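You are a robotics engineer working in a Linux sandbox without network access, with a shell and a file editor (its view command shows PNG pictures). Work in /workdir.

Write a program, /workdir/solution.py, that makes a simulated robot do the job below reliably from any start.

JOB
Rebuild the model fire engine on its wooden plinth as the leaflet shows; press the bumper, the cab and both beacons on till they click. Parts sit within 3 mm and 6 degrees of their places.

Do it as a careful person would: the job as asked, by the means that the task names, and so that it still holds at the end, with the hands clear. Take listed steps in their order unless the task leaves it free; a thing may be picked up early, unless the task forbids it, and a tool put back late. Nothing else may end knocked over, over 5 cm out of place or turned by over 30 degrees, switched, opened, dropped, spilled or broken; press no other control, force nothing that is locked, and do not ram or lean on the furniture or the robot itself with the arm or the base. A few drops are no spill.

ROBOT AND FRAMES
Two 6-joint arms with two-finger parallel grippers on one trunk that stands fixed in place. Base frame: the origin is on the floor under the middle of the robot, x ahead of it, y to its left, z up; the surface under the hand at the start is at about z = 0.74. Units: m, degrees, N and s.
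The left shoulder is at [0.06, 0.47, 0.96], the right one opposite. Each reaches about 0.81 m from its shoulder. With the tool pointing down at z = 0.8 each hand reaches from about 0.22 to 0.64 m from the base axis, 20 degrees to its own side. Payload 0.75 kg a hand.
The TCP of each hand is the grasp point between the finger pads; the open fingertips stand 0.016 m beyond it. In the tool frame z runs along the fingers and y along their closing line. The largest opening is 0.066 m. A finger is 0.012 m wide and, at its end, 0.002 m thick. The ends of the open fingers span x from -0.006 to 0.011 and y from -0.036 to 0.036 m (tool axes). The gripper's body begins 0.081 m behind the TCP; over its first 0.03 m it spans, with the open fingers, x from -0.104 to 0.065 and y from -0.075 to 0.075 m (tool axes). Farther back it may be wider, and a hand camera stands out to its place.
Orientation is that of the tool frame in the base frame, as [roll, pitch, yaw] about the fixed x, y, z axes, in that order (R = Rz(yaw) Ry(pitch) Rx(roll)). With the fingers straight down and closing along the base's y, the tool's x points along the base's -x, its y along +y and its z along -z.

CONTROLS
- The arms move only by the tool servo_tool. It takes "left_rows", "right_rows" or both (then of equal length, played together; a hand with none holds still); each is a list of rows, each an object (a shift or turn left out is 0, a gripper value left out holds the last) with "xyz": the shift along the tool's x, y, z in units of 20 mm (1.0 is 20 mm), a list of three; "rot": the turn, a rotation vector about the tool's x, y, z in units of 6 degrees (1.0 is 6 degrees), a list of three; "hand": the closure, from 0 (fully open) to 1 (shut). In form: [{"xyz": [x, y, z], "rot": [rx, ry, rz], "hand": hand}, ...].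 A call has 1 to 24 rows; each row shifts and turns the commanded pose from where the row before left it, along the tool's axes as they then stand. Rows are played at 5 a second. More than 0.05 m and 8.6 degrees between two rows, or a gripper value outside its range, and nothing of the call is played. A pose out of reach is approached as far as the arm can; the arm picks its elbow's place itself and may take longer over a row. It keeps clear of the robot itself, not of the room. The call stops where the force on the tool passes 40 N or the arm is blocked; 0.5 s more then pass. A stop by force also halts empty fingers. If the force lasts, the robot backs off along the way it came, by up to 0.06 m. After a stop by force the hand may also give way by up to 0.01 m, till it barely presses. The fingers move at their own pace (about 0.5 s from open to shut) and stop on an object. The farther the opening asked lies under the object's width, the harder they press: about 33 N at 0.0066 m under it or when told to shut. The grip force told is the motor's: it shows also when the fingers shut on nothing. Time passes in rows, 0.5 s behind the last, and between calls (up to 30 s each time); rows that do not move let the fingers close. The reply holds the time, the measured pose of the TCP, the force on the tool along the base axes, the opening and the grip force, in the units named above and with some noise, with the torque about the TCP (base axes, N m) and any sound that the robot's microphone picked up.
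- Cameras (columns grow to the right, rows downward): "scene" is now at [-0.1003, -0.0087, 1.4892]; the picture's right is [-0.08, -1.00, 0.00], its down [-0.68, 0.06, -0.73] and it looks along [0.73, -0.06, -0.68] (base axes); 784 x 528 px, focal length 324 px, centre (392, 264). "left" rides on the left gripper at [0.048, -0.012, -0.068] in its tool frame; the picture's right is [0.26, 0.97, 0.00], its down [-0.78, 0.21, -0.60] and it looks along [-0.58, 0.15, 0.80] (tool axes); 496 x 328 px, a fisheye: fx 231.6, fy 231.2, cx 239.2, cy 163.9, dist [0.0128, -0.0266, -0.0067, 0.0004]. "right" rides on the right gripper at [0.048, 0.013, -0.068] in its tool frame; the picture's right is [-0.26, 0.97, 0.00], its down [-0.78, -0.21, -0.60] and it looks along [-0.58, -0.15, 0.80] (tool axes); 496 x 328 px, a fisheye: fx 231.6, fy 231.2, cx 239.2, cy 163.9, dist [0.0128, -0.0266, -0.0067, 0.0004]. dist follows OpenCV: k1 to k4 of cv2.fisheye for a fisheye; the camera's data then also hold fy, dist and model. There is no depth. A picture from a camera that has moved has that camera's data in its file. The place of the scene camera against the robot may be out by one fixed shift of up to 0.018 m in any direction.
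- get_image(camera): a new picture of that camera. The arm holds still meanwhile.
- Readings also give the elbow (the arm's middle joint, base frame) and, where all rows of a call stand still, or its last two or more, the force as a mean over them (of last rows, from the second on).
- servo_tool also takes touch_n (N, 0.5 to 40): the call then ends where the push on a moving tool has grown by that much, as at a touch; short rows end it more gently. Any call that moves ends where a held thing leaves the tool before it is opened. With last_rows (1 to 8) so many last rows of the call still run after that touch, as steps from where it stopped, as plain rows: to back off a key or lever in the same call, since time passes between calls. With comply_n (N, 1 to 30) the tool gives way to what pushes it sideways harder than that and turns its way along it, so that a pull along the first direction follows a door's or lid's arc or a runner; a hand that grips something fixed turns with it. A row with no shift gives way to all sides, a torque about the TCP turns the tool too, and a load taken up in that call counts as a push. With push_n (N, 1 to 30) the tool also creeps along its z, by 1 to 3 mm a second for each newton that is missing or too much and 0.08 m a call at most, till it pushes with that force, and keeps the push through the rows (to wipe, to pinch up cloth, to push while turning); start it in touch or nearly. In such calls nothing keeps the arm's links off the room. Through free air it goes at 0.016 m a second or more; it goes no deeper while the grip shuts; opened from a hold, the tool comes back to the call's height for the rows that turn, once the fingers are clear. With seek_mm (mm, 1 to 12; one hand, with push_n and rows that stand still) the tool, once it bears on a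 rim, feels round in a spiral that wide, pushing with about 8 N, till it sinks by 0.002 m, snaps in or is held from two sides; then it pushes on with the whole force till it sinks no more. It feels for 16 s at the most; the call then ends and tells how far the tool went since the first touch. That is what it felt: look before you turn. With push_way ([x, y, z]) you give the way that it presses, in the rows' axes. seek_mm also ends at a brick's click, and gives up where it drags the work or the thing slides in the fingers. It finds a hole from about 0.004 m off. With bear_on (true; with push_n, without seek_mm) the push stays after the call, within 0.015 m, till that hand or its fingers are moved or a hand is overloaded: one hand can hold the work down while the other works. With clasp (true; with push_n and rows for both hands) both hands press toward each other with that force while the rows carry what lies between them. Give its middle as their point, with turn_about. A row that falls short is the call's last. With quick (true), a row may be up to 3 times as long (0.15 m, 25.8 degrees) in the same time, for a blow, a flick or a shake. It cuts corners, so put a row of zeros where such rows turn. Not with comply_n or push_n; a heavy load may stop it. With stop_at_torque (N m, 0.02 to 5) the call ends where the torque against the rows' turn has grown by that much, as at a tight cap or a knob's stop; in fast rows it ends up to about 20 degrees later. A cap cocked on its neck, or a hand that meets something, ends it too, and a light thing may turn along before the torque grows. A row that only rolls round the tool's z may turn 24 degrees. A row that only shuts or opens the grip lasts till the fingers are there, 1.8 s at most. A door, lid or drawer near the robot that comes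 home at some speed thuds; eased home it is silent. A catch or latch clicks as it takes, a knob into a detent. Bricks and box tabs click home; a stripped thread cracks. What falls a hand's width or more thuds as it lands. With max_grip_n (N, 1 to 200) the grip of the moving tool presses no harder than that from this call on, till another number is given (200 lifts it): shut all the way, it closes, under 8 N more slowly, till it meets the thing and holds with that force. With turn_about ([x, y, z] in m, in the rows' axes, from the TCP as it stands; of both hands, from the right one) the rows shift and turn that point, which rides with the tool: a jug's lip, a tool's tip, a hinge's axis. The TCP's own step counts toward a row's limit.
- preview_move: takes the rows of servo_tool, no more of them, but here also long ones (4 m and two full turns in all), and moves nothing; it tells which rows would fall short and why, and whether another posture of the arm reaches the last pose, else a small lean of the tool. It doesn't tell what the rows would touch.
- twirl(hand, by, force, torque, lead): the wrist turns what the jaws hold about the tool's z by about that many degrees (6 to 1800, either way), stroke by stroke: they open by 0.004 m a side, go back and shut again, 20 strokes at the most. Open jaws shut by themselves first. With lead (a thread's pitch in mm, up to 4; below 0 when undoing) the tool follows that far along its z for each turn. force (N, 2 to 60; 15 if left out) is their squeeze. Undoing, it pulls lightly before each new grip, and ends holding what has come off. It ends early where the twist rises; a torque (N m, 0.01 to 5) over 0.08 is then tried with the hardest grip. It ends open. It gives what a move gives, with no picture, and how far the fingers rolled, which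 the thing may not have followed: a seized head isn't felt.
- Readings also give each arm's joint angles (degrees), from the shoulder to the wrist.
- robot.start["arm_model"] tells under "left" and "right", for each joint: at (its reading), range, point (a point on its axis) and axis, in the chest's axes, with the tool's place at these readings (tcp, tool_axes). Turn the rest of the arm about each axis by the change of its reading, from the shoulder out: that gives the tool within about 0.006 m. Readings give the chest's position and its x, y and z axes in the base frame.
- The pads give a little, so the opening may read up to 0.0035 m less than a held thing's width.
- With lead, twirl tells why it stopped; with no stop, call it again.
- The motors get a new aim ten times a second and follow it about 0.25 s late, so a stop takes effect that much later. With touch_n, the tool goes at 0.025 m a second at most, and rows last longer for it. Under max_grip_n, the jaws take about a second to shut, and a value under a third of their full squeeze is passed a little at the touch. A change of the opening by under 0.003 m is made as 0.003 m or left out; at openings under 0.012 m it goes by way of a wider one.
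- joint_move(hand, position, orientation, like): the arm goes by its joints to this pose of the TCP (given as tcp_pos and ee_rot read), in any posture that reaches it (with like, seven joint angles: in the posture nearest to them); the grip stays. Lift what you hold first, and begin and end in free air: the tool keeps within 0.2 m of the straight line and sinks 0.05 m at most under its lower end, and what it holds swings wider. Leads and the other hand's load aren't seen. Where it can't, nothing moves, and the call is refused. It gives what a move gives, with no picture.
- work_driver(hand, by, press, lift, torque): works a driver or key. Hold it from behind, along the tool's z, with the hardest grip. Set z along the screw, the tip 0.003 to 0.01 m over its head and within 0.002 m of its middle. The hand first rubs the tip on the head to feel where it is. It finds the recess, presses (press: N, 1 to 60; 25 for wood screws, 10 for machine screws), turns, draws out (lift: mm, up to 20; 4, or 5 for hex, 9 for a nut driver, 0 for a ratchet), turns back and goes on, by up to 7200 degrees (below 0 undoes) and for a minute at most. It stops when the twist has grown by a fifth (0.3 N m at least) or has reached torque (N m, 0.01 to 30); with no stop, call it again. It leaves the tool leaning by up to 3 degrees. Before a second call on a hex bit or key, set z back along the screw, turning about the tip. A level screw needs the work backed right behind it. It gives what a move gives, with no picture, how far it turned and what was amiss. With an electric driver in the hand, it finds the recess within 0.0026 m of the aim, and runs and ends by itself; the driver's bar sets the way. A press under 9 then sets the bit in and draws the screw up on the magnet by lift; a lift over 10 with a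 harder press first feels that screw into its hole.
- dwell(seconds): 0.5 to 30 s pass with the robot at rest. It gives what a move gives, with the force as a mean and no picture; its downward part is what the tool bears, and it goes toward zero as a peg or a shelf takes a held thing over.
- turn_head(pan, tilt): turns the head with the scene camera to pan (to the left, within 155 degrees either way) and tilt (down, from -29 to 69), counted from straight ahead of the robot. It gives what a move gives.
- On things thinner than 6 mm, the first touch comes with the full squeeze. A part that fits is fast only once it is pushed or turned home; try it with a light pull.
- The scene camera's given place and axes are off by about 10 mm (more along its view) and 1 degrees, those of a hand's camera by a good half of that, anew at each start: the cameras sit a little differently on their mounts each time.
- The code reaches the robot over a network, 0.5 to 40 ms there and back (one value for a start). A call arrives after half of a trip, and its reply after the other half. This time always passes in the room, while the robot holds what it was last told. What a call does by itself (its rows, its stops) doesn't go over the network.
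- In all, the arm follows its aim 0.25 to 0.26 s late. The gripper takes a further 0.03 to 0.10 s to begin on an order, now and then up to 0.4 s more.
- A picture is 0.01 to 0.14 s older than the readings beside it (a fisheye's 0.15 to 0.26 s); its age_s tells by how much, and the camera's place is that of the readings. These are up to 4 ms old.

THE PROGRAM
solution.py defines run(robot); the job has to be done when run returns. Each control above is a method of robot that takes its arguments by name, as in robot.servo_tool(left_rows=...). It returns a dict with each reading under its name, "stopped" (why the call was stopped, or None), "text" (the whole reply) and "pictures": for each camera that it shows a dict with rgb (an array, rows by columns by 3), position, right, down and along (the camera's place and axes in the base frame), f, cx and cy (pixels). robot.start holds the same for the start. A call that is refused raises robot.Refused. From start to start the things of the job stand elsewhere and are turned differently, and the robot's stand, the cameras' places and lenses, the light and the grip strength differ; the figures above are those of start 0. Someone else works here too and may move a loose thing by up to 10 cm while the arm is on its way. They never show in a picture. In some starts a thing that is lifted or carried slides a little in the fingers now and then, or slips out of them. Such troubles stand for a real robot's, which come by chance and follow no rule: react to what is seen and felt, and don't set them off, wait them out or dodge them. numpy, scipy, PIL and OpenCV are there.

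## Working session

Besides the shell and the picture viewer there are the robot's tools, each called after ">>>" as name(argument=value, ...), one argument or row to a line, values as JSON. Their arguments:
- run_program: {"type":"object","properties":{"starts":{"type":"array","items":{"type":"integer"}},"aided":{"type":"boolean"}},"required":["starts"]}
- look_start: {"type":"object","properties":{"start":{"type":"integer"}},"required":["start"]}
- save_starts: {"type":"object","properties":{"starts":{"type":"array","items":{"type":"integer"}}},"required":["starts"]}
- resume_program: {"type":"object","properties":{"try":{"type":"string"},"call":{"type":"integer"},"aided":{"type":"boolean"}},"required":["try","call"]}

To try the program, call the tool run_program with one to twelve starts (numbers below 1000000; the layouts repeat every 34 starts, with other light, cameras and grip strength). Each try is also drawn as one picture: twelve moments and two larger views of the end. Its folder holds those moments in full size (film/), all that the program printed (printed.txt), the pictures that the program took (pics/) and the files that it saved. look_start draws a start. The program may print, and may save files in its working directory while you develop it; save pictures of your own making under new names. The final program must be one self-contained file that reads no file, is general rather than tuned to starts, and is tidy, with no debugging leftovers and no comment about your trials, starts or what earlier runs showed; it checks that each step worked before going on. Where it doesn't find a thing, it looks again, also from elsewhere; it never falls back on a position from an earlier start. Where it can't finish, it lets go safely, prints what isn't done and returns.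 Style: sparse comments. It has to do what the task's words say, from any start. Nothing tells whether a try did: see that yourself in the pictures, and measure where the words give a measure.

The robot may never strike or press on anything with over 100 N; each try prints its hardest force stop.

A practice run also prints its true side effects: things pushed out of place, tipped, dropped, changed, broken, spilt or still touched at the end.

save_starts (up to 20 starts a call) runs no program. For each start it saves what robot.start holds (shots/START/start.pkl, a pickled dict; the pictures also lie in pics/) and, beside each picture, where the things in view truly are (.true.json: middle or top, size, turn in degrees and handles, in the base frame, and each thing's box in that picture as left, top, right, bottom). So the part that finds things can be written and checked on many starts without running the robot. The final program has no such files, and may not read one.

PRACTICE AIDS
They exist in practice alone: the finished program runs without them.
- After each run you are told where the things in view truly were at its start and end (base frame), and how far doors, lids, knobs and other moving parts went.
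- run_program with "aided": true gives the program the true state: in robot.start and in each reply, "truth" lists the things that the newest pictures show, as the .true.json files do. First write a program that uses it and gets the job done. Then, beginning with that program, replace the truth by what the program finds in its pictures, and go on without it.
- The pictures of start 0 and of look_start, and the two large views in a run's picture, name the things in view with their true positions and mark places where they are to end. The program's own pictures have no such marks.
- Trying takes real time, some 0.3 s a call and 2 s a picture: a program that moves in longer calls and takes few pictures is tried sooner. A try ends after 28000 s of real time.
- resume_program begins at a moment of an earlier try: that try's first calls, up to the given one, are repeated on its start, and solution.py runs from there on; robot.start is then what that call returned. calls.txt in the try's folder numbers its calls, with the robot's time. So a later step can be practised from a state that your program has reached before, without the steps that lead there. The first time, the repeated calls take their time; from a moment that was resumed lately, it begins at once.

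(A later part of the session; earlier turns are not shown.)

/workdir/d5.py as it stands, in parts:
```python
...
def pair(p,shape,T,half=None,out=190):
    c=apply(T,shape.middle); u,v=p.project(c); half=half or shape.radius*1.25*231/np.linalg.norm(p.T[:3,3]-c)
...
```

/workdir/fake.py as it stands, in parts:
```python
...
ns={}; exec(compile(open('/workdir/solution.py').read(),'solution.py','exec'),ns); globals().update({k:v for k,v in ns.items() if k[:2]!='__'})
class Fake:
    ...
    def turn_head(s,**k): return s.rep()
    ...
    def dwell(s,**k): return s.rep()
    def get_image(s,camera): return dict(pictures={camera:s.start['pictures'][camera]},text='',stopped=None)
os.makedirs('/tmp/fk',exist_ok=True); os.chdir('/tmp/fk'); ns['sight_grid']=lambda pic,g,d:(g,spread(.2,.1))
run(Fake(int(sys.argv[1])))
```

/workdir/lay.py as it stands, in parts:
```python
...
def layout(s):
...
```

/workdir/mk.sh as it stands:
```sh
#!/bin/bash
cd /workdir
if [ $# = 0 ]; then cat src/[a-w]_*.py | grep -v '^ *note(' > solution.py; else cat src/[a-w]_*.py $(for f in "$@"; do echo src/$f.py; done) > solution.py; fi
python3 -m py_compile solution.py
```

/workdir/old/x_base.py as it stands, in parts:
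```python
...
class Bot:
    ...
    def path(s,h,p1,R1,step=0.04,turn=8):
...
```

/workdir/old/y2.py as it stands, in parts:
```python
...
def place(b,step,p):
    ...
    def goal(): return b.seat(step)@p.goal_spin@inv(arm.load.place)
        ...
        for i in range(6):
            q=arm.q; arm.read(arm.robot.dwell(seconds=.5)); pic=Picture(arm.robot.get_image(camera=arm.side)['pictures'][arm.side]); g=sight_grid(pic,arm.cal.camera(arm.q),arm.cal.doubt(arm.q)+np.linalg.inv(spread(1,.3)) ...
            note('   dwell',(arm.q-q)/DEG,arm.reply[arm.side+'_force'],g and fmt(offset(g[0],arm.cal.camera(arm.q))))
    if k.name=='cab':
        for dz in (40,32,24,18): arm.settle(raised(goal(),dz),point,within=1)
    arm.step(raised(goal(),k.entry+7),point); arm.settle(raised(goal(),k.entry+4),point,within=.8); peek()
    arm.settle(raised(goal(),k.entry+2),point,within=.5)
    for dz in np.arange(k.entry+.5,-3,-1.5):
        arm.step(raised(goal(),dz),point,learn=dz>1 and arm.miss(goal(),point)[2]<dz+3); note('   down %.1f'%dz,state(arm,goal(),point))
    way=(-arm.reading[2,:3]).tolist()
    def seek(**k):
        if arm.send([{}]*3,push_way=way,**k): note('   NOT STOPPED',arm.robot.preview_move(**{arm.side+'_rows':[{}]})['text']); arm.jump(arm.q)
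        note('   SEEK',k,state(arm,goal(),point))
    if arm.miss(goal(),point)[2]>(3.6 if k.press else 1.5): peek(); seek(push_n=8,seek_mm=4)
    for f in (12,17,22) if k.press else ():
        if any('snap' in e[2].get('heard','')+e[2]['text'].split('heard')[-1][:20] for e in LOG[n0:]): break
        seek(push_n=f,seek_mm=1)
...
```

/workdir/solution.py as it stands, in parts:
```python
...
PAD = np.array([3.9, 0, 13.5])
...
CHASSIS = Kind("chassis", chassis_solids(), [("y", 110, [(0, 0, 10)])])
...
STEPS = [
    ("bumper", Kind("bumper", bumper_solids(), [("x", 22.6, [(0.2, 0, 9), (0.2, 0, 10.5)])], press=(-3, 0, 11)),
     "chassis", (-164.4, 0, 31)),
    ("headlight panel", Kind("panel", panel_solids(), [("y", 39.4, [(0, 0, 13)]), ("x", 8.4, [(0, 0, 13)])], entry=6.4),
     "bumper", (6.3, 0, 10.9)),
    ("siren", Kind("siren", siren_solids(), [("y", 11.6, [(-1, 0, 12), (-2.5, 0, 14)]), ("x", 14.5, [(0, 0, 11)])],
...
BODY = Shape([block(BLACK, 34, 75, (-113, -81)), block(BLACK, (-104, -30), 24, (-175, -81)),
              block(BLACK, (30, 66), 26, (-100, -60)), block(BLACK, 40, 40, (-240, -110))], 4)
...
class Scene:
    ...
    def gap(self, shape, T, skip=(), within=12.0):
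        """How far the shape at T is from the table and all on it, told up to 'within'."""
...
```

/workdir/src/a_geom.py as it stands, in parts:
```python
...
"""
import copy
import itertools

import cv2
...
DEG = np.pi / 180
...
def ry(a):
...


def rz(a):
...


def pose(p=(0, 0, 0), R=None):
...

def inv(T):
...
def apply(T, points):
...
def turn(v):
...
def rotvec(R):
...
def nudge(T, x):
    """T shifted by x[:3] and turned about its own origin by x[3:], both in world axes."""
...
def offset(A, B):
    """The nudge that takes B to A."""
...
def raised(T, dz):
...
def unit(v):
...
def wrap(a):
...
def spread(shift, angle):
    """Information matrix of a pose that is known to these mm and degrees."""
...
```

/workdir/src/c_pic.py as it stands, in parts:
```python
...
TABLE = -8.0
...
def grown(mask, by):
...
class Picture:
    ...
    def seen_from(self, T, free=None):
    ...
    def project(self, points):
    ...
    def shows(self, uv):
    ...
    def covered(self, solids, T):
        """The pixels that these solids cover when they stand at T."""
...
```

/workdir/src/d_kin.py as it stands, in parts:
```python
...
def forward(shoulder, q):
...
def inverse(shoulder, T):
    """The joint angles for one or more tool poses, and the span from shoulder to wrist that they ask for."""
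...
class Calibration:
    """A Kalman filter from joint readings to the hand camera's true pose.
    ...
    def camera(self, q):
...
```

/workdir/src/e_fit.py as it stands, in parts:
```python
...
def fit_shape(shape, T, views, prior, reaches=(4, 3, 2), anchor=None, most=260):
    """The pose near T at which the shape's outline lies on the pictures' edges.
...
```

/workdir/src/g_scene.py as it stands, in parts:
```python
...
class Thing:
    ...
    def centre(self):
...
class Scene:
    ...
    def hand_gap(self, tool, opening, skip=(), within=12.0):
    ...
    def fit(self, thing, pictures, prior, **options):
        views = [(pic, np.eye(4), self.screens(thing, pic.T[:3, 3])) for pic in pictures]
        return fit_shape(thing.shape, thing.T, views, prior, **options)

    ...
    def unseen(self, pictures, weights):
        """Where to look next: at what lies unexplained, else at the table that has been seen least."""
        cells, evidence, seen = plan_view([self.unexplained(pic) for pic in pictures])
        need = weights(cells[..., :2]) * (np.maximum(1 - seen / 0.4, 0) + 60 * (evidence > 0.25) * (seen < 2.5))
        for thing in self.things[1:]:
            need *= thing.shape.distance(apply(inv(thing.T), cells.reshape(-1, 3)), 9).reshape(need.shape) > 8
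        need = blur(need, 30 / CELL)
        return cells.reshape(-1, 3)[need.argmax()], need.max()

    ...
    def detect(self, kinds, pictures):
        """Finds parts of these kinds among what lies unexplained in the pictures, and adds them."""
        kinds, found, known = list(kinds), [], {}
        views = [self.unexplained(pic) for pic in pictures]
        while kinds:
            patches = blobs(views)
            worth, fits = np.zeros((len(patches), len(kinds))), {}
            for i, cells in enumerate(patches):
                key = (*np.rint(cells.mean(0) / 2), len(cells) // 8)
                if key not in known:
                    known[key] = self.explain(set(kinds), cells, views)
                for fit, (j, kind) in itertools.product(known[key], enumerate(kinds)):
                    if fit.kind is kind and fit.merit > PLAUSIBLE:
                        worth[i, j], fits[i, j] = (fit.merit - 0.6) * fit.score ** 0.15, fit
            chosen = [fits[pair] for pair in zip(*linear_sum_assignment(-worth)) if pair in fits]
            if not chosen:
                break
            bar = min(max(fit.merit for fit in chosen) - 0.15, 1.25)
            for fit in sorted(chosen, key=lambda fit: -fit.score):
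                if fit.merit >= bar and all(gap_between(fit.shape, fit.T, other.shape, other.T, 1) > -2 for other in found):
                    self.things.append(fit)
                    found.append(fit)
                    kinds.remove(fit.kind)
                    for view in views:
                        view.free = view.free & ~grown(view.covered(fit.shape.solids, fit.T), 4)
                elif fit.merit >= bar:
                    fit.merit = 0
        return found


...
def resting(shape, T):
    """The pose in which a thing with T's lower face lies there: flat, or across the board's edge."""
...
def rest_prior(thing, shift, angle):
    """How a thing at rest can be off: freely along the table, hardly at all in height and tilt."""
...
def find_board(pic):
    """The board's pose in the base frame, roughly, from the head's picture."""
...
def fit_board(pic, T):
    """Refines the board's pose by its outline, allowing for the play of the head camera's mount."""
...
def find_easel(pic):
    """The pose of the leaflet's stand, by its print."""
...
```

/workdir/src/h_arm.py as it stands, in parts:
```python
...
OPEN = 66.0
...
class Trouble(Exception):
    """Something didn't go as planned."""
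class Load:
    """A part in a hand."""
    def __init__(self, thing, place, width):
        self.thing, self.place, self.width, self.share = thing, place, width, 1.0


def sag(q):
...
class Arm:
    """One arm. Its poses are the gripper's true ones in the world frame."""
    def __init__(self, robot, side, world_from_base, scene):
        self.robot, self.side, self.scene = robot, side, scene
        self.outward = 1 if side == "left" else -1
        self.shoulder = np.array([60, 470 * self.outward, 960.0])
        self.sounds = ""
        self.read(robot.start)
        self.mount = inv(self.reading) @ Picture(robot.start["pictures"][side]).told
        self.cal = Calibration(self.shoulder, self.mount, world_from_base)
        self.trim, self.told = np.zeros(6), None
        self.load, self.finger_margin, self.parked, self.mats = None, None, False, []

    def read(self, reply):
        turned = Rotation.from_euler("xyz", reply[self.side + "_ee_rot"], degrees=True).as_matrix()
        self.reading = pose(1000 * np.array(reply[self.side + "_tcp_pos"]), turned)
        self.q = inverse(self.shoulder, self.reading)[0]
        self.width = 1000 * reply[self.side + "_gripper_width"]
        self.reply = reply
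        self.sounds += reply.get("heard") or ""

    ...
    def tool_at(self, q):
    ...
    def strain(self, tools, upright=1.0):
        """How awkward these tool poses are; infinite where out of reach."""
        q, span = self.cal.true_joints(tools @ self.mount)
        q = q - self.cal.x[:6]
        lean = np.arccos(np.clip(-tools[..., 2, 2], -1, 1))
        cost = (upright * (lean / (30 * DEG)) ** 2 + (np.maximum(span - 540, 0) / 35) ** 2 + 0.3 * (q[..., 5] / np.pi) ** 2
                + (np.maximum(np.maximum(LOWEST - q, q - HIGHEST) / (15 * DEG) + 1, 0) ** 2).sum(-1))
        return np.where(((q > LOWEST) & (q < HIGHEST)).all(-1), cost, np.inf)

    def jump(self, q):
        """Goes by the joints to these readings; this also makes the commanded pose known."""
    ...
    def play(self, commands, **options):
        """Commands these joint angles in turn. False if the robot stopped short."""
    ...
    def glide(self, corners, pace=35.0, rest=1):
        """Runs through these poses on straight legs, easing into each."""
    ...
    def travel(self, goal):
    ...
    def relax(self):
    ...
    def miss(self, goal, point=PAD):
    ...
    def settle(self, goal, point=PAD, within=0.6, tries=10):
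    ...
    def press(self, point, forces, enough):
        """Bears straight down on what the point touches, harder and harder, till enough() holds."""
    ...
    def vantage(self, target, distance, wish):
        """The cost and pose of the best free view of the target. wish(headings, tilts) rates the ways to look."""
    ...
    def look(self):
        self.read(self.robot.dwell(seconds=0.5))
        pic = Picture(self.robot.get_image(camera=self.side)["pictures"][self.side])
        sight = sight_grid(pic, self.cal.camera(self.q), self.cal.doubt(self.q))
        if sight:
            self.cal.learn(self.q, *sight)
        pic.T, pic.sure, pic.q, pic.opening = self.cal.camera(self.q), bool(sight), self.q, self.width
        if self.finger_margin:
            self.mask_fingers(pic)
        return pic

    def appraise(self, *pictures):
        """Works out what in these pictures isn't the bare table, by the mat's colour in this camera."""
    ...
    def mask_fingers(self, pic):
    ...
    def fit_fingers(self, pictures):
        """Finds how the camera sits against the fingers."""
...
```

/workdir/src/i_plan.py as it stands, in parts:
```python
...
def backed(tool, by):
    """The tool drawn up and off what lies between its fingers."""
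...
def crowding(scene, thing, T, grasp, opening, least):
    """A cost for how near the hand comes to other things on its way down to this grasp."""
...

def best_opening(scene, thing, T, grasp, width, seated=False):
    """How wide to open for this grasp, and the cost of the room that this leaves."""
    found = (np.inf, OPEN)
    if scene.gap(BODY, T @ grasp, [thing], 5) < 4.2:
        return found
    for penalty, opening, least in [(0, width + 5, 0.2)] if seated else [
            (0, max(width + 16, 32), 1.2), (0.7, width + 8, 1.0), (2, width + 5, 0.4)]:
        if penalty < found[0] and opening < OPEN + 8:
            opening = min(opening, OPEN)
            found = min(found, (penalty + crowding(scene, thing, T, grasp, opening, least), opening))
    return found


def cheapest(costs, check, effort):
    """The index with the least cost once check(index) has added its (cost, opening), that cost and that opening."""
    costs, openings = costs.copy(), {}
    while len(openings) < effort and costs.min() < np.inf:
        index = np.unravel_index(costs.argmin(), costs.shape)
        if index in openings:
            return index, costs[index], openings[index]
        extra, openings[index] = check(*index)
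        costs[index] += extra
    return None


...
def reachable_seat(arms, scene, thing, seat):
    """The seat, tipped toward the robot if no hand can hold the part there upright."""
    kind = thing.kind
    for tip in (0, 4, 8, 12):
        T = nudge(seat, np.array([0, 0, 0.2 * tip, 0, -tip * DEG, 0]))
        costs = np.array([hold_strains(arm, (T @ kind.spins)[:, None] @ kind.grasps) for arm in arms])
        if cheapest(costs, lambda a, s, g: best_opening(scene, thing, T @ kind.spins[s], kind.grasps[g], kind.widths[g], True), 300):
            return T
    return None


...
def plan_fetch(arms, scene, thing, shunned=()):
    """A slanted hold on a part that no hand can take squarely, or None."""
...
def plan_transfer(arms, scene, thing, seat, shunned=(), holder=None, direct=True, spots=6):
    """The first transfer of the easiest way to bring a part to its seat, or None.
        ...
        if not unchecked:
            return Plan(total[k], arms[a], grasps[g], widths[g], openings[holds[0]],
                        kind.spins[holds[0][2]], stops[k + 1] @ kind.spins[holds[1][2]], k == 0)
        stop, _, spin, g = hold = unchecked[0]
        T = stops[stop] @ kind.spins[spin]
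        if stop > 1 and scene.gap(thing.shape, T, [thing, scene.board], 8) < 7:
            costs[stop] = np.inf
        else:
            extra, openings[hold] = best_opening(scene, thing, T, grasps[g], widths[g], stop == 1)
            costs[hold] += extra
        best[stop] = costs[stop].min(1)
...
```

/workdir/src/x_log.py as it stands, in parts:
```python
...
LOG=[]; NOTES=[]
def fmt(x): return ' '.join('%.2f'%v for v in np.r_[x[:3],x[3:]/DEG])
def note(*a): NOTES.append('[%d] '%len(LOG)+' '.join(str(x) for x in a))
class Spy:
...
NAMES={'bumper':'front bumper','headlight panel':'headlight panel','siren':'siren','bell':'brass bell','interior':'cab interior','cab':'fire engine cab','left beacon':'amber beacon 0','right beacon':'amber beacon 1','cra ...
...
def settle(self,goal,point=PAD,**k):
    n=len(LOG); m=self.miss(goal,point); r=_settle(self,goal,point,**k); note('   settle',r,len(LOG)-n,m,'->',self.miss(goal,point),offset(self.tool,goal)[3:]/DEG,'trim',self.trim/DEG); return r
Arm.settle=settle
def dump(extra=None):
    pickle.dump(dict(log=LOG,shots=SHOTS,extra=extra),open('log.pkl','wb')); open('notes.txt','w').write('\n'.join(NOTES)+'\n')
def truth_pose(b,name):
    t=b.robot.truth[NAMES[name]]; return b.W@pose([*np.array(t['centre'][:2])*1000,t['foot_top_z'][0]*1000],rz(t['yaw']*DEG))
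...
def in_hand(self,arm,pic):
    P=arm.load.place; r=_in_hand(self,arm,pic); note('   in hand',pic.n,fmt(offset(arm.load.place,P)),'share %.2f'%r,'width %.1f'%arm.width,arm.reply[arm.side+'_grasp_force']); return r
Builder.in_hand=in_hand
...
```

```bash
cd /workdir && cat > src/k_look.py <<'EOF'


# Looking round

# Views of the left half of the table: the spot looked at, the distance, the heading and the tilt.
SURVEY = [(-120, 370, 215, 0, 10), (40, 400, 215, 20, 15), (250, 400, 230, 0, 42), (270, 270, 240, -20, 45),
          (130, 300, 200, -30, 25), (90, 90, 260, -45, 25), (-60, 10, 230, -70, 35), (-110, 170, 200, -100, 10),
          (20, 210, 200, -60, 15), (-20, 300, 190, -40, 30)]
TALLEST = 62.0


class Bench:
    """The two arms and what they have seen."""

    def __init__(self, robot):
        self.robot, self.scene = robot, Scene()
        self.arms = [Arm(robot, side, pose(), self.scene) for side in ("left", "right")]

    def get_bearings(self):
        """Takes the arms out of the head's view, and finds the board and what stands round it."""
        for arm in self.arms:
            arm.jump(inverse(arm.shoulder, raised(arm.reading, max(1000 - arm.reading[2, 3], 5)))[0])
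            count = int(np.linalg.norm(offset(forward(arm.shoulder, arm.home), arm.reading)[:3]) / 30) + 2
            arm.parked = arm.play(np.linspace(arm.q, arm.home, count) - sag(arm.home))
        for pan, tilt in ((-4, 52), (10, 45), (-20, 45), (0, 62)):
            self.robot.turn_head(pan=pan, tilt=tilt)
            self.robot.dwell(seconds=0.5)
            self.overview = Picture(self.robot.get_image(camera="scene")["pictures"]["scene"])
            board = find_board(self.overview)
            if board is not None:
                break
        else:
            raise Trouble("the work board isn't in sight")
        for arm in self.arms:
            arm.cal = Calibration(arm.shoulder, arm.mount, inv(board))
        self.overview.T = inv(fit_board(self.overview, board)) @ self.overview.told
        self.easel, self.scene.midline = Thing(EASEL, find_easel(self.overview)), inv(board)[1, 3]
        self.scene.things += [self.easel, Thing(WALL, pose()), Thing(FOOT, inv(board))]

    def park(self, but=None):
        for arm in self.arms:
            if arm is not but and not arm.parked:
                arm.travel(arm.tool_at(arm.home))
                arm.parked = True

    def survey(self):
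        """Pictures of the whole table. They also tell how each arm truly stands and where its fingers are."""
        everything, self.scene.floor = [], TALLEST
        for arm in self.arms:
            self.park(but=arm)
            arm.grip(OPEN)
            pictures = []
            for x, y, distance, heading, tilt in SURVEY:
                _, tool = arm.vantage(np.array([x, arm.outward * y, 0]), distance, lambda headings, tilts: (
                    wrap(headings - arm.outward * heading * DEG) / 0.5) ** 2 + ((tilts - tilt * DEG) / 0.2) ** 2)
                if tool is not None:
                    arm.travel(tool)
                    pictures.append(arm.look())
            if arm.cal.sightings < 3:
                raise Trouble("the %s camera can't make out the board" % arm.side)
            arm.grip(20)
            arm.fit_fingers(pictures[-4:] + [arm.look()])
            arm.grip(OPEN)
            pictures = [pic for pic in pictures if pic.sure or pic.sightings >= 3]
            for pic in pictures:
                arm.mask_fingers(pic)
            arm.appraise(*pictures)
            everything += pictures
        self.scene.floor = TABLE
        prior = spread(np.array([15, 15, 0.1]), np.array([0.1, 0.1, 4]))
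        self.easel.T = self.scene.fit(self.easel, everything + [self.overview], prior, reaches=(9, 7, 5, 3, 2))[0]
        return everything

    def view(self, target, distance, tilt, earlier=(), floor=TABLE):
        """A new picture of the target, from another side than the earlier ones; None if no hand gets there."""
        def wish(headings, tilts):
            sight = np.c_[np.cos(headings) * np.sin(tilts), np.sin(headings) * np.sin(tilts), -np.cos(tilts)]
            return ((tilts - tilt * DEG) / 0.35) ** 2 + sum(
                4 * np.exp(4 * (sight @ unit(target - pic.T[:3, 3]) - 1)) for pic in earlier)

        self.scene.floor = floor
        try:
            ways = [(*arm.vantage(target, distance, wish), arm) for arm in self.arms]
            _, tool, arm = min(ways, key=lambda way: way[0] + way[2].parked + 5 * bool(way[2].load))
            if tool is None:
                return None
            self.park(but=arm)
            arm.travel(tool)
        finally:
            self.scene.floor = TABLE
        return arm.appraise(arm.look())

    def find(self, kinds, pictures, near=None):
        """Looks round till a part of each of these kinds is made out beyond doubt, and gives those found."""
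        found, looked, pictures = [], [], list(pictures)

        def weights(xy):
            weight = np.where((xy[..., 0] < 340) & (np.abs(xy[..., 1]) < 480), 1.0, 0.1)
            if near is not None:
                weight = weight * (0.02 + np.exp(-((xy - near[:2]) ** 2).sum(-1) / 140 ** 2))
            for spot in looked:
                weight = weight * (1 - 0.9 * np.exp(-((xy - spot[:2]) ** 2).sum(-1) / 50 ** 2))
            return weight

        def close_ups(thing):
            return [pic for pic in pictures if np.linalg.norm(pic.T[:3, 3] - thing.centre) < 200
                    and pic.shows(pic.project(thing.centre)) and pic.T[:3, 2] @ unit(thing.centre - pic.T[:3, 3]) > 0.95]

        for turns_left in range(24, -1, -1):
            found += self.scene.detect(Counter(kinds) - Counter(thing.kind for thing in found), pictures)
            doubtful = [thing for thing in found if (thing.merit < 1.2 or thing.lead < 0.15) and len(close_ups(thing)) < 3]
            note("find", len(pictures), len(found), "of", len(kinds), [(t.kind.name, t.centre.round(), round(t.merit, 2), round(t.lead, 2)) for t in doubtful])
            if not turns_left or len(found) == len(kinds) and not doubtful:
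                break
            views = [self.view(thing.centre, max(135, thing.shape.radius + 70), 38, close_ups(thing))
                     for thing in sorted(doubtful, key=lambda thing: thing.centre[1])]
            if len(found) < len(kinds):
                target = self.scene.unseen(pictures, weights)
                earlier = [pic for pic in pictures if pic.shows(pic.project(target))][-2:]
                views.append(self.view(target, 200, 15, earlier, TALLEST))
                looked.append(target)
                note("   looked at", target)
            elif not any(views):
                break
            pictures += filter(None, views)
            for thing in doubtful:
                found.remove(thing)
                self.scene.things.remove(thing)
        return found
EOF
cat > src/m_job.py <<'EOF'


# The job

# Where to try in turn, in mm beside the spot aimed at, when a part comes to stand on its pins' tips.
PECKS = [(0, 0), (0, 0), (0.7, 0), (-0.7, 0), (0, 0.7), (0, -0.7), (0.9, 0.9), (-0.9, -0.9), (0.9, -0.9), (-0.9, 0.9),
         (1.7, 0), (-1.7, 0), (0, 1.7), (0, -1.7)]


def squared(place, grasp, share=1.0):
    """Where a part at this place in the hand comes to lie when the jaws have closed on it and turned it square."""
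    middle = apply(grasp, PAD)
    face = np.eye(3)[np.abs(grasp[:3, 1]).argmax()]
    axis = place[:3, :3] @ face * np.sign(face @ grasp[:3, 1])
    R = turn(share * unit(np.cross(axis, [0, 1, 0])) * np.arccos(min(axis[1], 1))) @ place[:3, :3]
    return pose(apply(place, middle) * [1, 0, 1], R) @ pose(-middle)


class Builder(Bench):
    def __init__(self, robot):
        super().__init__(robot)
        self.built, self.loose, self.lost = {}, [], []

    def build(self):
        self.get_bearings()
        pictures = self.survey()
        for chassis in self.find([CHASSIS], pictures):
            self.built["chassis"] = chassis
        if not self.built:
            raise Trouble("the chassis can't be found")
        self.loose = self.find([kind for _, kind, *_ in STEPS], pictures)
        del pictures
        for step in STEPS:
            self.mount(step)
        self.park()

    def mount(self, step):
        shunned = []
        for _ in range(9):
            try:
                if self.transfer(step, shunned):
                    return
            except Trouble as trouble:
                note("TROUBLE", step[0], trouble)
                self.recover(step)
        raise Trouble("the %s won't go on" % step[0])

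    def seat(self, step):
        return self.built[step[2]].T @ pose(step[3])

    def lose(self, thing, near):
        self.loose.remove(thing)
        self.scene.things.remove(thing)
        self.lost.append((thing.kind, near))

    def transfer(self, step, shunned):
        """Takes the part to its seat, or to where it can be taken better. True once it sits."""
        kind = step[1]
        while self.lost:
            missing, near = self.lost.pop()
            self.loose += self.find([missing], [], near)
        if not any(thing.kind is kind for thing in self.loose):
            self.loose += self.find([kind], [])
        things = [thing for thing in self.loose if thing.kind is kind]
        seat = things and reachable_seat(self.arms, self.scene, things[0], self.seat(step))
        if not things or seat is None:
            raise Trouble("the %s is %s" % (step[0], "out of reach" if things else "nowhere to be seen"))
        plans = [(plan_transfer(self.arms, self.scene, thing, seat, shunned), thing) for thing in things]
        if not any(plan for plan, _ in plans):
            plans = [(plan_fetch(self.arms, self.scene, thing, shunned), thing) for thing in things]
        plan, thing = min(plans, key=lambda pair: pair[0].cost if pair[0] else np.inf)
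        if plan is None:
            raise Trouble("no hand gets at the %s" % step[0])
        arm, thing.T = plan.arm, thing.T @ plan.spin
        note("PLAN", step[0], arm.side, "cost %.1f width %.1f opening %.1f" % (plan.cost, plan.width, plan.opening), thing.centre, "->", plan.goal is not None and plan.goal[:3, 3], plan.final, (thing.T @ plan.grasp)[:3, 2])
        shunned.append((arm, thing.T @ plan.grasp))
        self.park(but=arm)
        self.pick(thing, plan)
        shunned.pop()
        astray = offset(arm.load.place, inv(plan.grasp))
        if plan.goal is None or np.linalg.norm(astray[3:]) > 6 * DEG or np.linalg.norm(apply(arm.load.place @ plan.grasp, PAD) - PAD) > 3:
            plan = plan_transfer(self.arms, self.scene, thing, seat, holder=arm, direct=plan.goal is not None)
            if plan is None:
                raise Trouble("there is no room to set the %s down" % step[0])
        if not plan.final:
            self.set_down(arm, plan.goal)
            return False
        return self.insert(arm, step, plan.goal)

    def recover(self, step):
        """Draws the hands up, and sets down what they still hold."""
        for arm in self.arms:
            if arm.load and arm.width < 1.2:
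                self.lose(arm.load.thing, arm.tool[:3, 3])
                arm.load = None
            if not arm.parked:
                with contextlib.suppress(Trouble):
                    arm.glide([backed(arm.tool, max(110 - arm.tool[2, 3], 30))], pace=12)
                    if not arm.load:
                        arm.grip(OPEN)
                        continue
                    self.in_hand(arm, arm.look())
                    plan = plan_transfer(self.arms, self.scene, arm.load.thing, self.seat(step), holder=arm, direct=False)
                    if plan:
                        self.set_down(arm, plan.goal)
                if arm.load and arm.width < 1.2:
                    self.recover(step)

    def locate(self, thing, pic, shift=2.0, angle=3.0, reaches=(3, 2)):
        """Refits a loose part with a new picture; the older ones count only if they agree."""
        alone = self.scene.fit(thing, [pic], rest_prior(thing, shift, angle), reaches=reaches)[0]
        moved = np.abs(apply(alone, thing.shape.corners) - apply(thing.T, thing.shape.corners)).max() > 2 and not thing.kind.round
        thing.pictures = [pic] if moved else thing.pictures[-3:] + [pic]
        thing.T, _, share = self.scene.fit(thing, thing.pictures, rest_prior(thing, shift, angle), reaches=reaches)
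        return share

    def pick(self, thing, plan):
        arm = plan.arm

        def hold(dz=0.0):
            return backed(thing.T @ plan.grasp, dz)

        tips = apply(hold(), [(x, y * plan.opening / 2, 16) for x in (-1.1, 8.9) for y in (-1, 1)])
        clear = max(apply(thing.T, thing.shape.corners)[:, 2].max() - tips[:, 2].min(), 4) + 3
        if arm.width < OPEN - 4:
            arm.grip(OPEN)
        arm.travel(hold(clear + 28))
        pic = arm.appraise(arm.look())
        self.locate(thing, pic, 3, 4, (6, 4, 3, 2))
        likeness = self.scene.likeness(thing, pic)
        note("   likeness %.2f" % likeness)
        if likeness < 0.6:
            self.lose(thing, thing.centre)
            raise Trouble("the %s isn't where it was" % thing.kind.name)
        if arm.strain(hold()) == np.inf or self.scene.hand_gap(hold(), plan.opening, [thing]) < -0.5:
            raise Trouble("the %s lies otherwise than thought" % thing.kind.name)
        arm.grip(plan.opening)
        arm.glide([hold(clear + 6)])
        arm.settle(hold(clear + 2), within=1.0)
        self.locate(thing, arm.look())
        for dz in np.arange(clear - 2, 1, -4):
            arm.step(hold(dz))
            if np.linalg.norm(arm.miss(hold(dz))[:2]) > 1.5:
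                arm.settle(hold(dz), within=1.0, tries=3)
        arm.settle(hold(), within=0.8)
        if arm.miss(hold())[2] > 3.5:
            raise Trouble("the fingers don't get down round the %s" % thing.kind.name)
        self.locate(thing, arm.look())
        place = inv(arm.tool) @ thing.T
        arm.grip(0, max_grip_n=25)
        note("   gripped", arm.width, arm.reply[arm.side + "_grasp_force"])
        if arm.width < 1.2 or abs(arm.width - plan.width) > 3 + 0.5 * plan.width * (plan.goal is None):
            arm.grip(plan.opening)
            raise Trouble("the grip on the %s missed" % thing.kind.name)
        arm.load = Load(thing, place * 1 if thing.kind.round else squared(place, plan.grasp), arm.width)
        arm.load.place[1, 3] -= apply(arm.load.place @ plan.grasp, PAD)[1]
        thing.pictures = []
        arm.glide([raised(arm.tool, 25)], pace=12)
        self.in_hand(arm, arm.look(), [squared(place, plan.grasp, share) for share in (0, 0.33, 0.67) if plan.goal is None])

    def in_hand(self, arm, pic, guesses=()):
        """Refits the held part, and looks farther if it may have slid or turned between the pads."""
        load, view = arm.load, [(pic.seen_from(arm.mount), np.eye(4), [])]
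        shape, down = load.thing.shape, -arm.tool[2, :3] * [1, 0, 1]
        place, _, share = fit_shape(shape, load.place, view, spread(np.array([0.4, 0.3, 0.3]), 0.7), (4, 3, 2))
        if guesses or share < load.share - 0.08 or np.abs(apply(place, shape.corners) - apply(load.place, shape.corners)).max() > 1.2:
            moves = [np.r_[down * slide, 0, swing * DEG, 0] for slide in (-2, 0, 2, 4, 6, 9) for swing in (0, -6, 6, -14, 14)]
            starts = [*guesses, *(nudge(pose(PAD), move) @ pose(-PAD) @ load.place for move in moves)]
            prior = spread(np.array([1, 0.4, 1]), np.array([1, 3, 1]) + 3 * bool(guesses))
            other, _, better = max((fit_shape(shape, T, view, prior, (4, 3, 2, 2), most=140) for T in starts), key=lambda fit: fit[2])
            note("   wide", fmt(offset(other, load.place)), "%.2f against %.2f" % (better, share))
            if guesses or better > share + 0.07:
                place, share = other, better
        load.place, load.share = place, share
        load.thing.T = arm.tool @ place

    def set_down(self, arm, goal):
        load = arm.load
        arm.travel(raised(goal, 18) @ inv(load.place))
        self.in_hand(arm, arm.look())
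        for dz in (9, 5, 2.5):
            arm.settle(raised(goal, dz) @ inv(load.place), within=2, tries=3)
        for dz in (1, 0, -1, -2):
            arm.step(raised(goal, dz) @ inv(load.place), learn=False)
            if apply(arm.tool @ load.place, load.thing.shape.corners)[:, 2].min() < 0.4:
                break
        load.thing.T = resting(load.thing.shape, arm.tool @ load.place)
        self.locate(load.thing, self.release(arm), reaches=(5, 3, 2))

    def release(self, arm):
        """Opens as far as there is room, draws back, and takes a picture."""
        arm.relax()
        tool, thing = arm.tool, arm.load.thing
        margin = next((m for m in (16, 11, 7) if self.scene.hand_gap(tool, min(arm.width + m, OPEN), [thing], 3) > 1.5), 4)
        arm.load = None
        arm.grip(min(arm.width + margin, OPEN))
        for dz in np.arange(3, apply(thing.T, thing.shape.corners)[:, 2].max() - tool[2, 3] + 22, 4):
            arm.step(backed(tool, dz))
        arm.glide([backed(arm.tool, 30)], pace=12)
        arm.grip(OPEN)
        return arm.look()

    def watch(self, step, arm):
        """Refits the held part, the chassis and this step's carrier with a new picture."""
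        pic, chassis, carrier = arm.look(), self.built["chassis"], self.built[step[2]]
        if arm.load:
            self.in_hand(arm, pic)
            pic = pic.seen_from(pic.T, pic.free & ~grown(pic.covered(arm.load.thing.shape.solids, arm.load.thing.T), 3))
        chassis.pictures = chassis.pictures[-1:] + [pic]
        T, _, share = self.scene.fit(chassis, chassis.pictures, rest_prior(chassis, 1.0, 0.4), reaches=(4, 3, 2), most=700)
        note("   watch chassis", fmt(offset(T, chassis.T)), "%.2f" % share)
        shift = T @ inv(chassis.T)
        for thing in self.built.values():
            thing.T = shift @ thing.T
        if carrier is not chassis:
            T, _, share = self.scene.fit(carrier, [pic], spread(np.array([0.5, 0.5, 0.1]), np.array([0.1, 0.1, 0.4])), reaches=(3, 2), most=500)
            note("   watch carrier", fmt(offset(T, carrier.T)), "%.2f" % share)
            carrier.T = T

    def insert(self, arm, step, goal):
        """Sets the held part on its pins, presses it home if it clicks, and lets go. True if it then sits."""
        load, kind, twist = arm.load, step[1], inv(self.seat(step)) @ goal
        tipped = np.arccos(min(twist[2, 2], 1)) > 2 * DEG
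        arm.sounds, self.built["chassis"].pictures = "", []

        def aim(dz, aside=(0, 0)):
            return nudge(self.seat(step) @ twist, np.array([*aside, dz, 0, 0, 0])) @ inv(load.place)

        def height():
            return arm.miss(aim(0), load.place[:3, 3])[2]

        arm.travel(aim(kind.lead_in + 18))
        self.watch(step, arm)
        for dz in np.arange(kind.lead_in + 4, kind.entry + 6, -5):
            arm.settle(aim(dz), load.place[:3, 3], within=1.0, tries=6)
        deep = 3.8 if kind.press else 2.0 + 1.5 * tipped
        for aside in PECKS:
            if arm.strain(aim(0)) == np.inf or self.scene.hand_gap(aim(0), load.width, [load.thing]) < -1.5:
                raise Trouble("the %s sits badly in the hand" % step[0])
            arm.settle(aim(kind.entry + 4, aside), load.place[:3, 3], within=0.8, tries=6)
            self.watch(step, arm)
            arm.settle(aim(kind.entry + 2, aside), load.place[:3, 3], within=0.45)
            for dz in np.arange(kind.entry + 0.5, -3, -1.5):
                arm.step(aim(dz, aside), load.place[:3, 3], learn=dz > 1 and height() < dz + 3)
                note("   down %.1f" % dz, arm.miss(aim(0), load.place[:3, 3]), offset(arm.tool, aim(0))[3:] / DEG, arm.reply[arm.side + "_force"])
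                if height() < 0.5 or height() > max(dz + 6, deep):
                    break
            if height() < deep:
                break
            arm.relax()
        else:
            raise Trouble("the %s doesn't find its pins" % step[0])
        if kind.press:
            arm.press(load.place[:3, 3], (5, 8, 11, 14, 17), lambda: "snap" in arm.sounds or height() < -2.5)
        load.thing.T = self.seat(step) @ kind.spins[np.argmax([np.trace(spin.T @ twist) for spin in kind.spins])]
        hold = arm.tool
        if not self.sits(load.thing, self.release(arm)):
            raise Trouble("the %s doesn't sit" % step[0])
        if kind.press and "snap" not in arm.sounds:
            self.press_home(arm, load.thing, hold[:3, :3])
        self.loose.remove(load.thing)
        self.built[step[0]] = load.thing
        return True

    def sits(self, thing, pic):
        """Whether the part is down on its seat. If it isn't, it is taken to be where the picture shows it."""
        seat, fits = thing.T, []
        for dz in (0, 3.5, 7):
            thing.T = raised(seat, dz)
            fits.append(self.scene.fit(thing, [pic], spread(np.array([0.5, 0.5, 2]), np.array([2, 2, 1.5])), reaches=(4, 3, 2)))
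        T, _, share = max(fits, key=lambda fit: fit[2])
        note("   SITS", thing.kind.name, fmt(offset(T, seat)), [round(fit[2], 2) for fit in fits])
        error = offset(T, seat)
        good = np.linalg.norm(error[:3]) < (3.5 if thing.kind.press else 2.5) and np.linalg.norm(error[3:5]) < 5 * DEG
        thing.T = seat if good else T
        return good

    def press_home(self, arm, thing, R):
        """Presses on the part with the closed fingertips till it clicks."""
        tip = np.array([3.9 - np.clip(50 * R[2, 0], -5, 5), 0, 16])
        arm.grip(0)
        for shift in (0, 2, -2):
            touch = pose(apply(thing.T, np.add(thing.kind.press, (shift, 0, 0))), R) @ pose(-tip)
            arm.travel(raised(touch, 16))
            for dz in (8, 4):
                arm.settle(raised(touch, dz), tip, within=0.8)
            for dz in (2, 0, -1):
                arm.step(raised(touch, dz), tip, learn=False)
            arm.press(tip, (6, 10, 14, 18, 22, 26, 30), lambda: "snap" in arm.sounds or arm.miss(touch, tip)[2] < -3)
            arm.glide([raised(touch, 25)], pace=12)
            if "snap" in arm.sounds:
                break
        else:
            print("No click was heard from the %s." % thing.kind.name)
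        arm.grip(OPEN)


def run(robot):
    builder = Builder(robot)
    try:
        builder.build()
    except Trouble as trouble:
        print("Stopped: %s. Not done: %s." % (trouble, ", ".join(name for name, *_ in STEPS if name not in builder.built)))
        with contextlib.suppress(Trouble):
            builder.park()
EOF
python3 - <<'EOF'
s=open('src/a_geom.py').read()
s=s.replace("import copy\nimport itertools\n","import contextlib\nimport copy\nimport itertools\nfrom collections import Counter\n"); open('src/a_geom.py','w').write(s)
s=open('src/g_scene.py').read()
s=s.replace("kinds, found, known = list(kinds), [], {}","kinds, found, known = list(Counter(kinds).elements()), [], {}")
s=s.replace("return cells.reshape(-1, 3)[need.argmax()], need.max()","return cells.reshape(-1, 3)[need.argmax()]")
s=s.replace("        while kinds:\n","        while kinds and views:\n")
open('src/g_scene.py','w').write(s)
s=open('src/h_arm.py').read()
s=s.replace("        self.sounds = \"\"\n","        self.home = inverse(self.shoulder, pose((290, 480 * self.outward, 990), ry(np.pi)))[0]\n        self.sounds = \"\"\n")
s=s.replace("pic.T, pic.sure, pic.q, pic.opening = self.cal.camera(self.q), bool(sight), self.q, self.width","pic.T, pic.sure, pic.sightings, pic.opening = self.cal.camera(self.q), bool(sight), self.cal.sightings, self.width")
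open('src/h_arm.py','w').write(s)
s=open('src/x_log.py').read()
s=s[:s.index('def truth_pose')]
s=s.replace("def note(*a): NOTES.append('[%d] '%len(LOG)+' '.join(str(x) for x in a))","def note(*a): NOTES.append('[%d] '%len(LOG)+' '.join(str(x) for x in a).replace('np.float64','').replace('array',''))")
s=s.replace("note('   settle',r,len(LOG)-n,m,'->',self.miss(goal,point),offset(self.tool,goal)[3:]/DEG,'trim',self.trim/DEG); return r","\n    if not r or len(LOG)-n>5: note('   settle',r,len(LOG)-n,m,'->',self.miss(goal,point),offset(self.tool,goal)[3:]/DEG,'trim',self.trim/DEG)\n    return r").replace("**k); \n","**k)\n")
s+='''B=[]
def truth_pose(t):
    return B[0].W@pose([*np.array(t['centre'][:2])*1000,t['foot_top_z'][0]*1000],rz(t['yaw']*DEG))
def versus(thing):
    """the truth of this thing against the estimate: centre shift, yaw, true tilt"""
    b=B[0]
    if getattr(b,'W',None) is None: return ''
    name=NAMES[next(n for n,k,*_ in STEPS+[('chassis',CHASSIS)] if k is thing.kind)].rstrip(' 01')
    ts=[t for k,t in b.robot.truth.items() if k.startswith(name)]
    if not ts: return 'no truth'
    d,t=min(((apply(b.W,np.array(t['centre'])*1000)-thing.centre,t) for t in ts),key=lambda p:np.linalg.norm(p[0]))
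    return 'TRUTH %s yaw %.0f tilt %s/%.0f'%(d.round(1),rotvec(truth_pose(t)[:3,:3]@thing.T[:3,:3].T)[2]/DEG,t.get('tilt',0),np.arccos(min(1,thing.T[2,2]))/DEG)
_find=Bench.find
def find(self,kinds,*a,**k):
    t0=time.process_time(); r=_find(self,kinds,*a,**k); t=self.robot.truth.get('fire engine chassis')
    if kinds==[CHASSIS] and r and t and not self.built:
        self.W=pose(); self.W=r[0].T@inv(truth_pose(t)); R=self.arms[0].cal.stand[:3,:3]
        if self.W[0,0]<0: note('CHASSIS REVERSED')
    for x in r: note('   found',x.kind.name,x.centre.round(),'%.2f %.2f'%(x.merit,x.lead),versus(x))
    note('   find took %.0f s'%(time.process_time()-t0)); return r
Bench.find=find
_in_hand=Builder.in_hand
def in_hand(self,arm,pic,*a):
    P=arm.load.place; _in_hand(self,arm,pic,*a); note('   in hand',pic.n,fmt(offset(arm.load.place,P)),'share %.2f'%arm.load.share,'width %.1f'%arm.width,versus(arm.load.thing))
Builder.in_hand=in_hand
_locate=Builder.locate
def locate(self,thing,pic,*a,**k):
    P=thing.T; r=_locate(self,thing,pic,*a,**k); note('   locate',pic.n,fmt(offset(thing.T,P)),'share %.2f'%r,versus(thing)); return r
Builder.locate=locate
_sits=Builder.sits
def sits(self,thing,pic):
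    r=_sits(self,thing,pic); note('   RESULT',thing.kind.name,pic.n,r,versus(thing)); return r
Builder.sits=sits
_init=Builder.__init__
def init(self,robot): _init(self,robot); B.append(self)
Builder.__init__=init
_run=run
def run(robot):
    spy=Spy(robot)
    try: _run(spy)
    except Exception: note(traceback.format_exc()); print(traceback.format_exc())
    finally:
        b=B[0]; note('cpu %.0f'%time.process_time())
        print('built',len(b.built)-1,'calls',len(LOG),'pictures',spy.n,'troubles',[n.split('TROUBLE')[1] for n in NOTES if 'TROUBLE' in n])
        dump(dict(W=getattr(b,'W',None),built={n:t.T for n,t in b.built.items()},easel=b.easel.T))
'''
open('src/x_log.py','w').write(s)
EOF
./mk.sh x_log; tail -22 src/x_log.py | head -3; sed -n 38,46p src/x_log.py; cat > fake2.py <<'EOF'
# dry run with the scene given: checks the job code for slips of the pen
import sys; src=open('/workdir/fake.py').read().replace('run(Fake(int(sys.argv[1])))',''); exec(src)
import os; sys.path.insert(0,'/workdir'); os.chdir('/workdir'); import lay; os.chdir('/tmp/fk')
W,P=lay.layout(int(sys.argv[1])); real=ns['Scene'].detect; calls=[]
def detect(self,kinds,pics):
    calls.append(1); out=[]
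    if len(calls)==2: return []
    for n,k,*_ in STEPS+[('chassis',CHASSIS)]:
        if list(Counter(kinds).elements()).count(k)>[t.kind for t in out].count(k):
            t=Thing(k.shape,resting(k.shape,P.get(n,pose((-100,30*len(out)-300,0)))),k); t.lead=1 if len(calls)>3 or n!='siren' else 0; out.append(t); self.things.append(t)
    return out
ns['Scene'].detect=detect; ns['Scene'].likeness=lambda *a:1.; ns['fit_shape']=lambda shape,T,*a,**k:(T,np.eye(6),.8)
_g=ns['Arm'].grip
def grip(self,o,**k):
    r=_g(self,o,**k)
    if k: w=float(NOTES[max(i for i,n in enumerate(NOTES) if 'PLAN' in n)].split('width ')[1].split()[0]); self.width=w; self.robot.robot.r[self.side+'_gripper_width']=w/1000
    return r
ns['Arm'].grip=grip
run(Fake(int(sys.argv[1])))
EOF
time python3 fake2.py 18 2>&1 | tail -20 | cut -c1-400
```

```text
    P=arm.load.place; _in_hand(self,arm,pic,*a); note('   in hand',pic.n,fmt(offset(arm.load.place,P)),'share %.2f'%arm.load.share,'width %.1f'%arm.width,versus(arm.load.thing))
Builder.in_hand=in_hand
_locate=Builder.locate
Arm.look=look
_settle=Arm.settle
def settle(self,goal,point=PAD,**k):
    n=len(LOG); m=self.miss(goal,point); r=_settle(self,goal,point,**k)
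    if not r or len(LOG)-n>5: note('   settle',r,len(LOG)-n,m,'->',self.miss(goal,point),offset(self.tool,goal)[3:]/DEG,'trim',self.trim/DEG)
    return r
Arm.settle=settle
def dump(extra=None):
    pickle.dump(dict(log=LOG,shots=SHOTS,extra=extra),open('log.pkl','wb')); open('notes.txt','w').write('\n'.join(NOTES)+'\n')
Traceback (most recent call last):
  File "/workdir/fake2.py", line 4, in <module>
    W,P=lay.layout(int(sys.argv[1])); real=ns['Scene'].detect; calls=[]
        ~~~~~~~~~~^^^^^^^^^^^^^^^^^^
  File "/workdir/lay.py", line 21, in layout
    T=truth_of(s); ch=T['fire engine chassis']; R=rz(((ch['yaw']+180)%180-90)*DEG); W=inv(pose(np.r_[ch['centre'][:2],.748]*1000-R@[72,0,0],R))
  File "/workdir/lay.py", line 5, in truth_of
    for t in json.load(open('shots/%d/pics/000_%s.true.json'%(s,c)))['things']:
                       ~~~~^^^^^^^^^^^^^^^^^^^^^^^^^^^^^^^^^^^^^^^^
FileNotFoundError: [Errno 2] No such file or directory: 'shots/18/pics/000_scene.true.json'
real	0m2.483s
user	0m2.126s
sys	0m0.142s
```

```bash
cd /workdir && sed -i "s#import lay; os.chdir('/tmp/fk')#import lay#; s#^W,P=lay.layout(int(sys.argv\[1\]));#W,P=lay.layout(int(sys.argv[1])); os.chdir('/tmp/fk');#" fake2.py && time python3 fake2.py 18 2>&1 | tail -20 | cut -c1-600
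```

```text
Stopped: the bumper won't go on. Not done: bumper, headlight panel, siren, bell, interior, cab, left beacon, right beacon, engine cover, cradle, ladder, locker, turret, main boom, basket boom, basket.
built 0 calls 506 pictures 60 troubles [' bumper there is no room to set the bumper down', " bumper the fingers don't get down round the bumper", ' bumper there is no room to set the bumper down', ' bumper there is no room to set the bumper down', ' bumper there is no room to set the bumper down', " bumper the fingers don't get down round the bumper", " bumper the fingers don't get down round the bumper", " bumper the fingers don't get down round the bumper"]
real	0m48.003s
user	0m47.546s
sys	0m0.558s
```

```bash
cd /workdir && python3 - <<'EOF'
s=open('src/i_plan.py').read()
old=s[s.index('def best_opening'):s.index('def cheapest')]
new='''def best_opening(scene, thing, T, grasp, width, margin=None):
    """The cost of the room that the hand has at this grasp, and how wide to open. Setting down needs only a margin."""
    found = (np.inf, OPEN)
    if scene.gap(BODY, T @ grasp, [thing], 5) < 4 + min(margin or 0, 0):
        return found
    for penalty, opening, least in [(0, width + 5, margin)] if margin else [
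            (0, max(width + 16, 32), 1.2), (0.7, width + 8, 1.0), (2, width + 5, 0.4)]:
        if penalty < found[0] and opening < OPEN + 8:
            opening = min(opening, OPEN)
            found = min(found, (penalty + crowding(scene, thing, T, grasp, opening, least), opening))
    return found


'''
s=s.replace(old,new).replace("kind.widths[g], True), 300)","kind.widths[g], 0.2), 300)")
s=s.replace('''            extra, openings[hold] = best_opening(scene, thing, T, grasps[g], widths[g], stop == 1)
''','''            margins = (None, 0.2) if g < len(kind.grasps) else (-3, -0.5)
            extra, openings[hold] = best_opening(scene, thing, T, grasps[g], widths[g], margins[stop == 1])
''')
open('src/i_plan.py','w').write(s)
EOF
./mk.sh x_log; time python3 fake2.py 18 2>&1 | tail -20 | cut -c1-600; grep -v settle /tmp/fk/notes.txt | sed -n 20,45p | cut -c1-200
```

```text
No click was heard from the bumper.
Stopped: the headlight panel won't go on. Not done: headlight panel, siren, bell, interior, cab, left beacon, right beacon, engine cover, cradle, ladder, locker, turret, main boom, basket boom, basket.
built 1 calls 939 pictures 87 troubles [' bumper there is no room to set the bumper down', " bumper the fingers don't get down round the bumper", ' headlight panel there is no room to set the headlight panel down', ' headlight panel there is no room to set the headlight panel down', ' headlight panel there is no room to set the headlight panel down', " headlight panel the fingers don't get down round the panel", " headlight panel the fingers don't get down round the panel", ' headlight panel there is no room to set the headlight panel down', " headlight panel the fingers don't get down round t
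[87]    found main boom [-38.  -4.  11.] 2.00 1.00 TRUTH [ 0.  -0.  -0.5] yaw 0 tilt 0/0
[87]    found basket boom [-107.  -14.    6.] 2.00 1.00 TRUTH [-0.   0.4  0.1] yaw 0 tilt 0/0
[87]    found basket [  58. -409.   13.] 2.00 1.00 TRUTH [ 0. -0. -1.] yaw 0 tilt 0/0
[87]    found siren [137. 363.  10.] 2.00 1.00 TRUTH [-0.   0.   0.5] yaw 0 tilt 0/0
[87]    find took 1 s
[87] PLAN bumper left cost 1.4 width 22.6 opening 38.6 [ 87.56 261.57   8.68] -> [ 72.  164.4  31. ] True [ 0.13 -0.01 -0.99]
[91]    locate 26 0.00 0.00 0.00 0.00 0.00 0.00 share 0.80 TRUTH [ 0.   0.2 -0.7] yaw 0 tilt 0/0
[91]    likeness 1.00
[105]    locate 27 0.00 0.00 0.00 0.00 0.00 0.00 share 0.80 TRUTH [ 0.   0.2 -0.7] yaw 0 tilt 0/0
[129]    locate 28 0.00 0.00 0.00 0.00 0.00 0.00 share 0.80 TRUTH [ 0.   0.2 -0.7] yaw 0 tilt 0/0
[130]    gripped 22.6 0.1
[133]    wide -0.23 0.00 -1.99 0.00 0.00 0.00 0.80 against 0.80
[133]    in hand 29 0.00 0.00 0.00 0.00 0.00 0.00 share 0.80 width 22.6 TRUTH [ -2.   -1.7 -33.5] yaw 0 tilt 0/1
[133] TROUBLE bumper there is no room to set the bumper down
[136]    in hand 30 0.00 0.00 0.00 0.00 0.00 0.00 share 0.80 width 22.6 TRUTH [  -3.7    0.2 -107.3] yaw 0 tilt 0/1
[136] PLAN bumper left cost 1.4 width 22.6 opening 38.6 [ 91.27 261.62 115.28] -> [ 72.  164.4  31. ] True [ 0.15 -0.01 -0.99]
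[140]    locate 31 0.00 0.00 0.00 0.00 0.00 0.00 share 0.80 TRUTH [  -3.7    0.2 -107.3] yaw 0 tilt 0/1
[140]    likeness 1.00
[154]    locate 32 0.00 0.00 0.00 0.00 0.00 0.00 share 0.80 TRUTH [  -3.7    0.2 -107.3] yaw 0 tilt 0/1
[167] TROUBLE bumper the fingers don't get down round the bumper
[170]    in hand 33 0.00 0.00 0.00 0.00 0.00 0.00 share 0.80 width 38.6 TRUTH [  -9.     0.4 -160.7] yaw 0 tilt 0/3
[170] PLAN bumper left cost 1.7 width 22.6 opening 38.6 [ 96.6  261.39 168.7 ] -> [ 72.  164.4  31. ] True [ 0.18 -0.02 -0.98]
[175]    locate 34 0.00 0.00 0.00 0.00 0.00 0.00 share 0.80 TRUTH [  -9.     0.4 -160.7] yaw 0 tilt 0/3
[175]    likeness 1.00
[189]    locate 35 0.00 0.00 0.00 0.00 0.00 0.00 share 0.80 TRUTH [  -9.     0.4 -160.7] yaw 0 tilt 0/3
[217]    locate 36 0.00 0.00 0.00 0.00 0.00 0.00 share 0.80 TRUTH [  -9.     0.4 -160.7] yaw 0 tilt 0/3
real	1m16.703s
user	1m16.104s
sys	0m0.724s
```

```bash
cd /workdir && python3 - <<'EOF'
s=open('src/m_job.py').read()
s=s.replace('''                    if plan:
                        self.set_down(arm, plan.goal)
''','''                    self.set_down(arm, plan.goal if plan else arm.load.origin)
''')
s=s.replace('''        if plan.goal is None or np.linalg.norm(astray''','''        note("   astray", fmt(astray), apply(arm.load.place @ plan.grasp, PAD) - PAD)
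        if plan.goal is None or np.linalg.norm(astray''')
open('src/m_job.py','w').write(s)
s=open('src/h_arm.py').read()
s=s.replace("self.thing, self.place, self.width, self.share = thing, place, width, 1.0","self.thing, self.place, self.width, self.share, self.origin = thing, place, width, 1.0, thing.T")
open('src/h_arm.py','w').write(s)
s=open('fake2.py').read()
s=s.replace("ns['Arm'].grip=grip","ns['Arm'].grip=grip; ns['stiction']=lambda q:np.zeros(6)")
open('fake2.py','w').write(s)
EOF
./mk.sh x_log; time python3 fake2.py 18 2>&1 | tail -20 | cut -c1-600; grep  -E "astray|TROUBLE" /tmp/fk/notes.txt | head -5 | cut -c1-200
```

```text
No click was heard from the bumper.
No click was heard from the cab.
No click was heard from the beacon.
No click was heard from the beacon.
built 16 calls 969 pictures 143 troubles []
[106]    astray -0.01 -0.00 -0.00 0.00 -0.05 0.00 [-0. -0. -0.]
[181]    astray 0.03 0.00 0.01 -0.00 0.13 -0.00 [ 0.  0. -0.]
[224]    astray -0.03 -0.00 0.00 -0.00 -0.16 -0.00 [-0.  0. -0.]
[266]    astray -0.00 -0.02 -0.00 0.10 -0.02 -0.21 [-0.  0. -0.]
[309]    astray -0.01 -0.00 -0.01 -0.00 -0.02 0.00 [ 0.  0. -0.]
real	0m25.166s
user	0m24.744s
sys	0m0.532s
```

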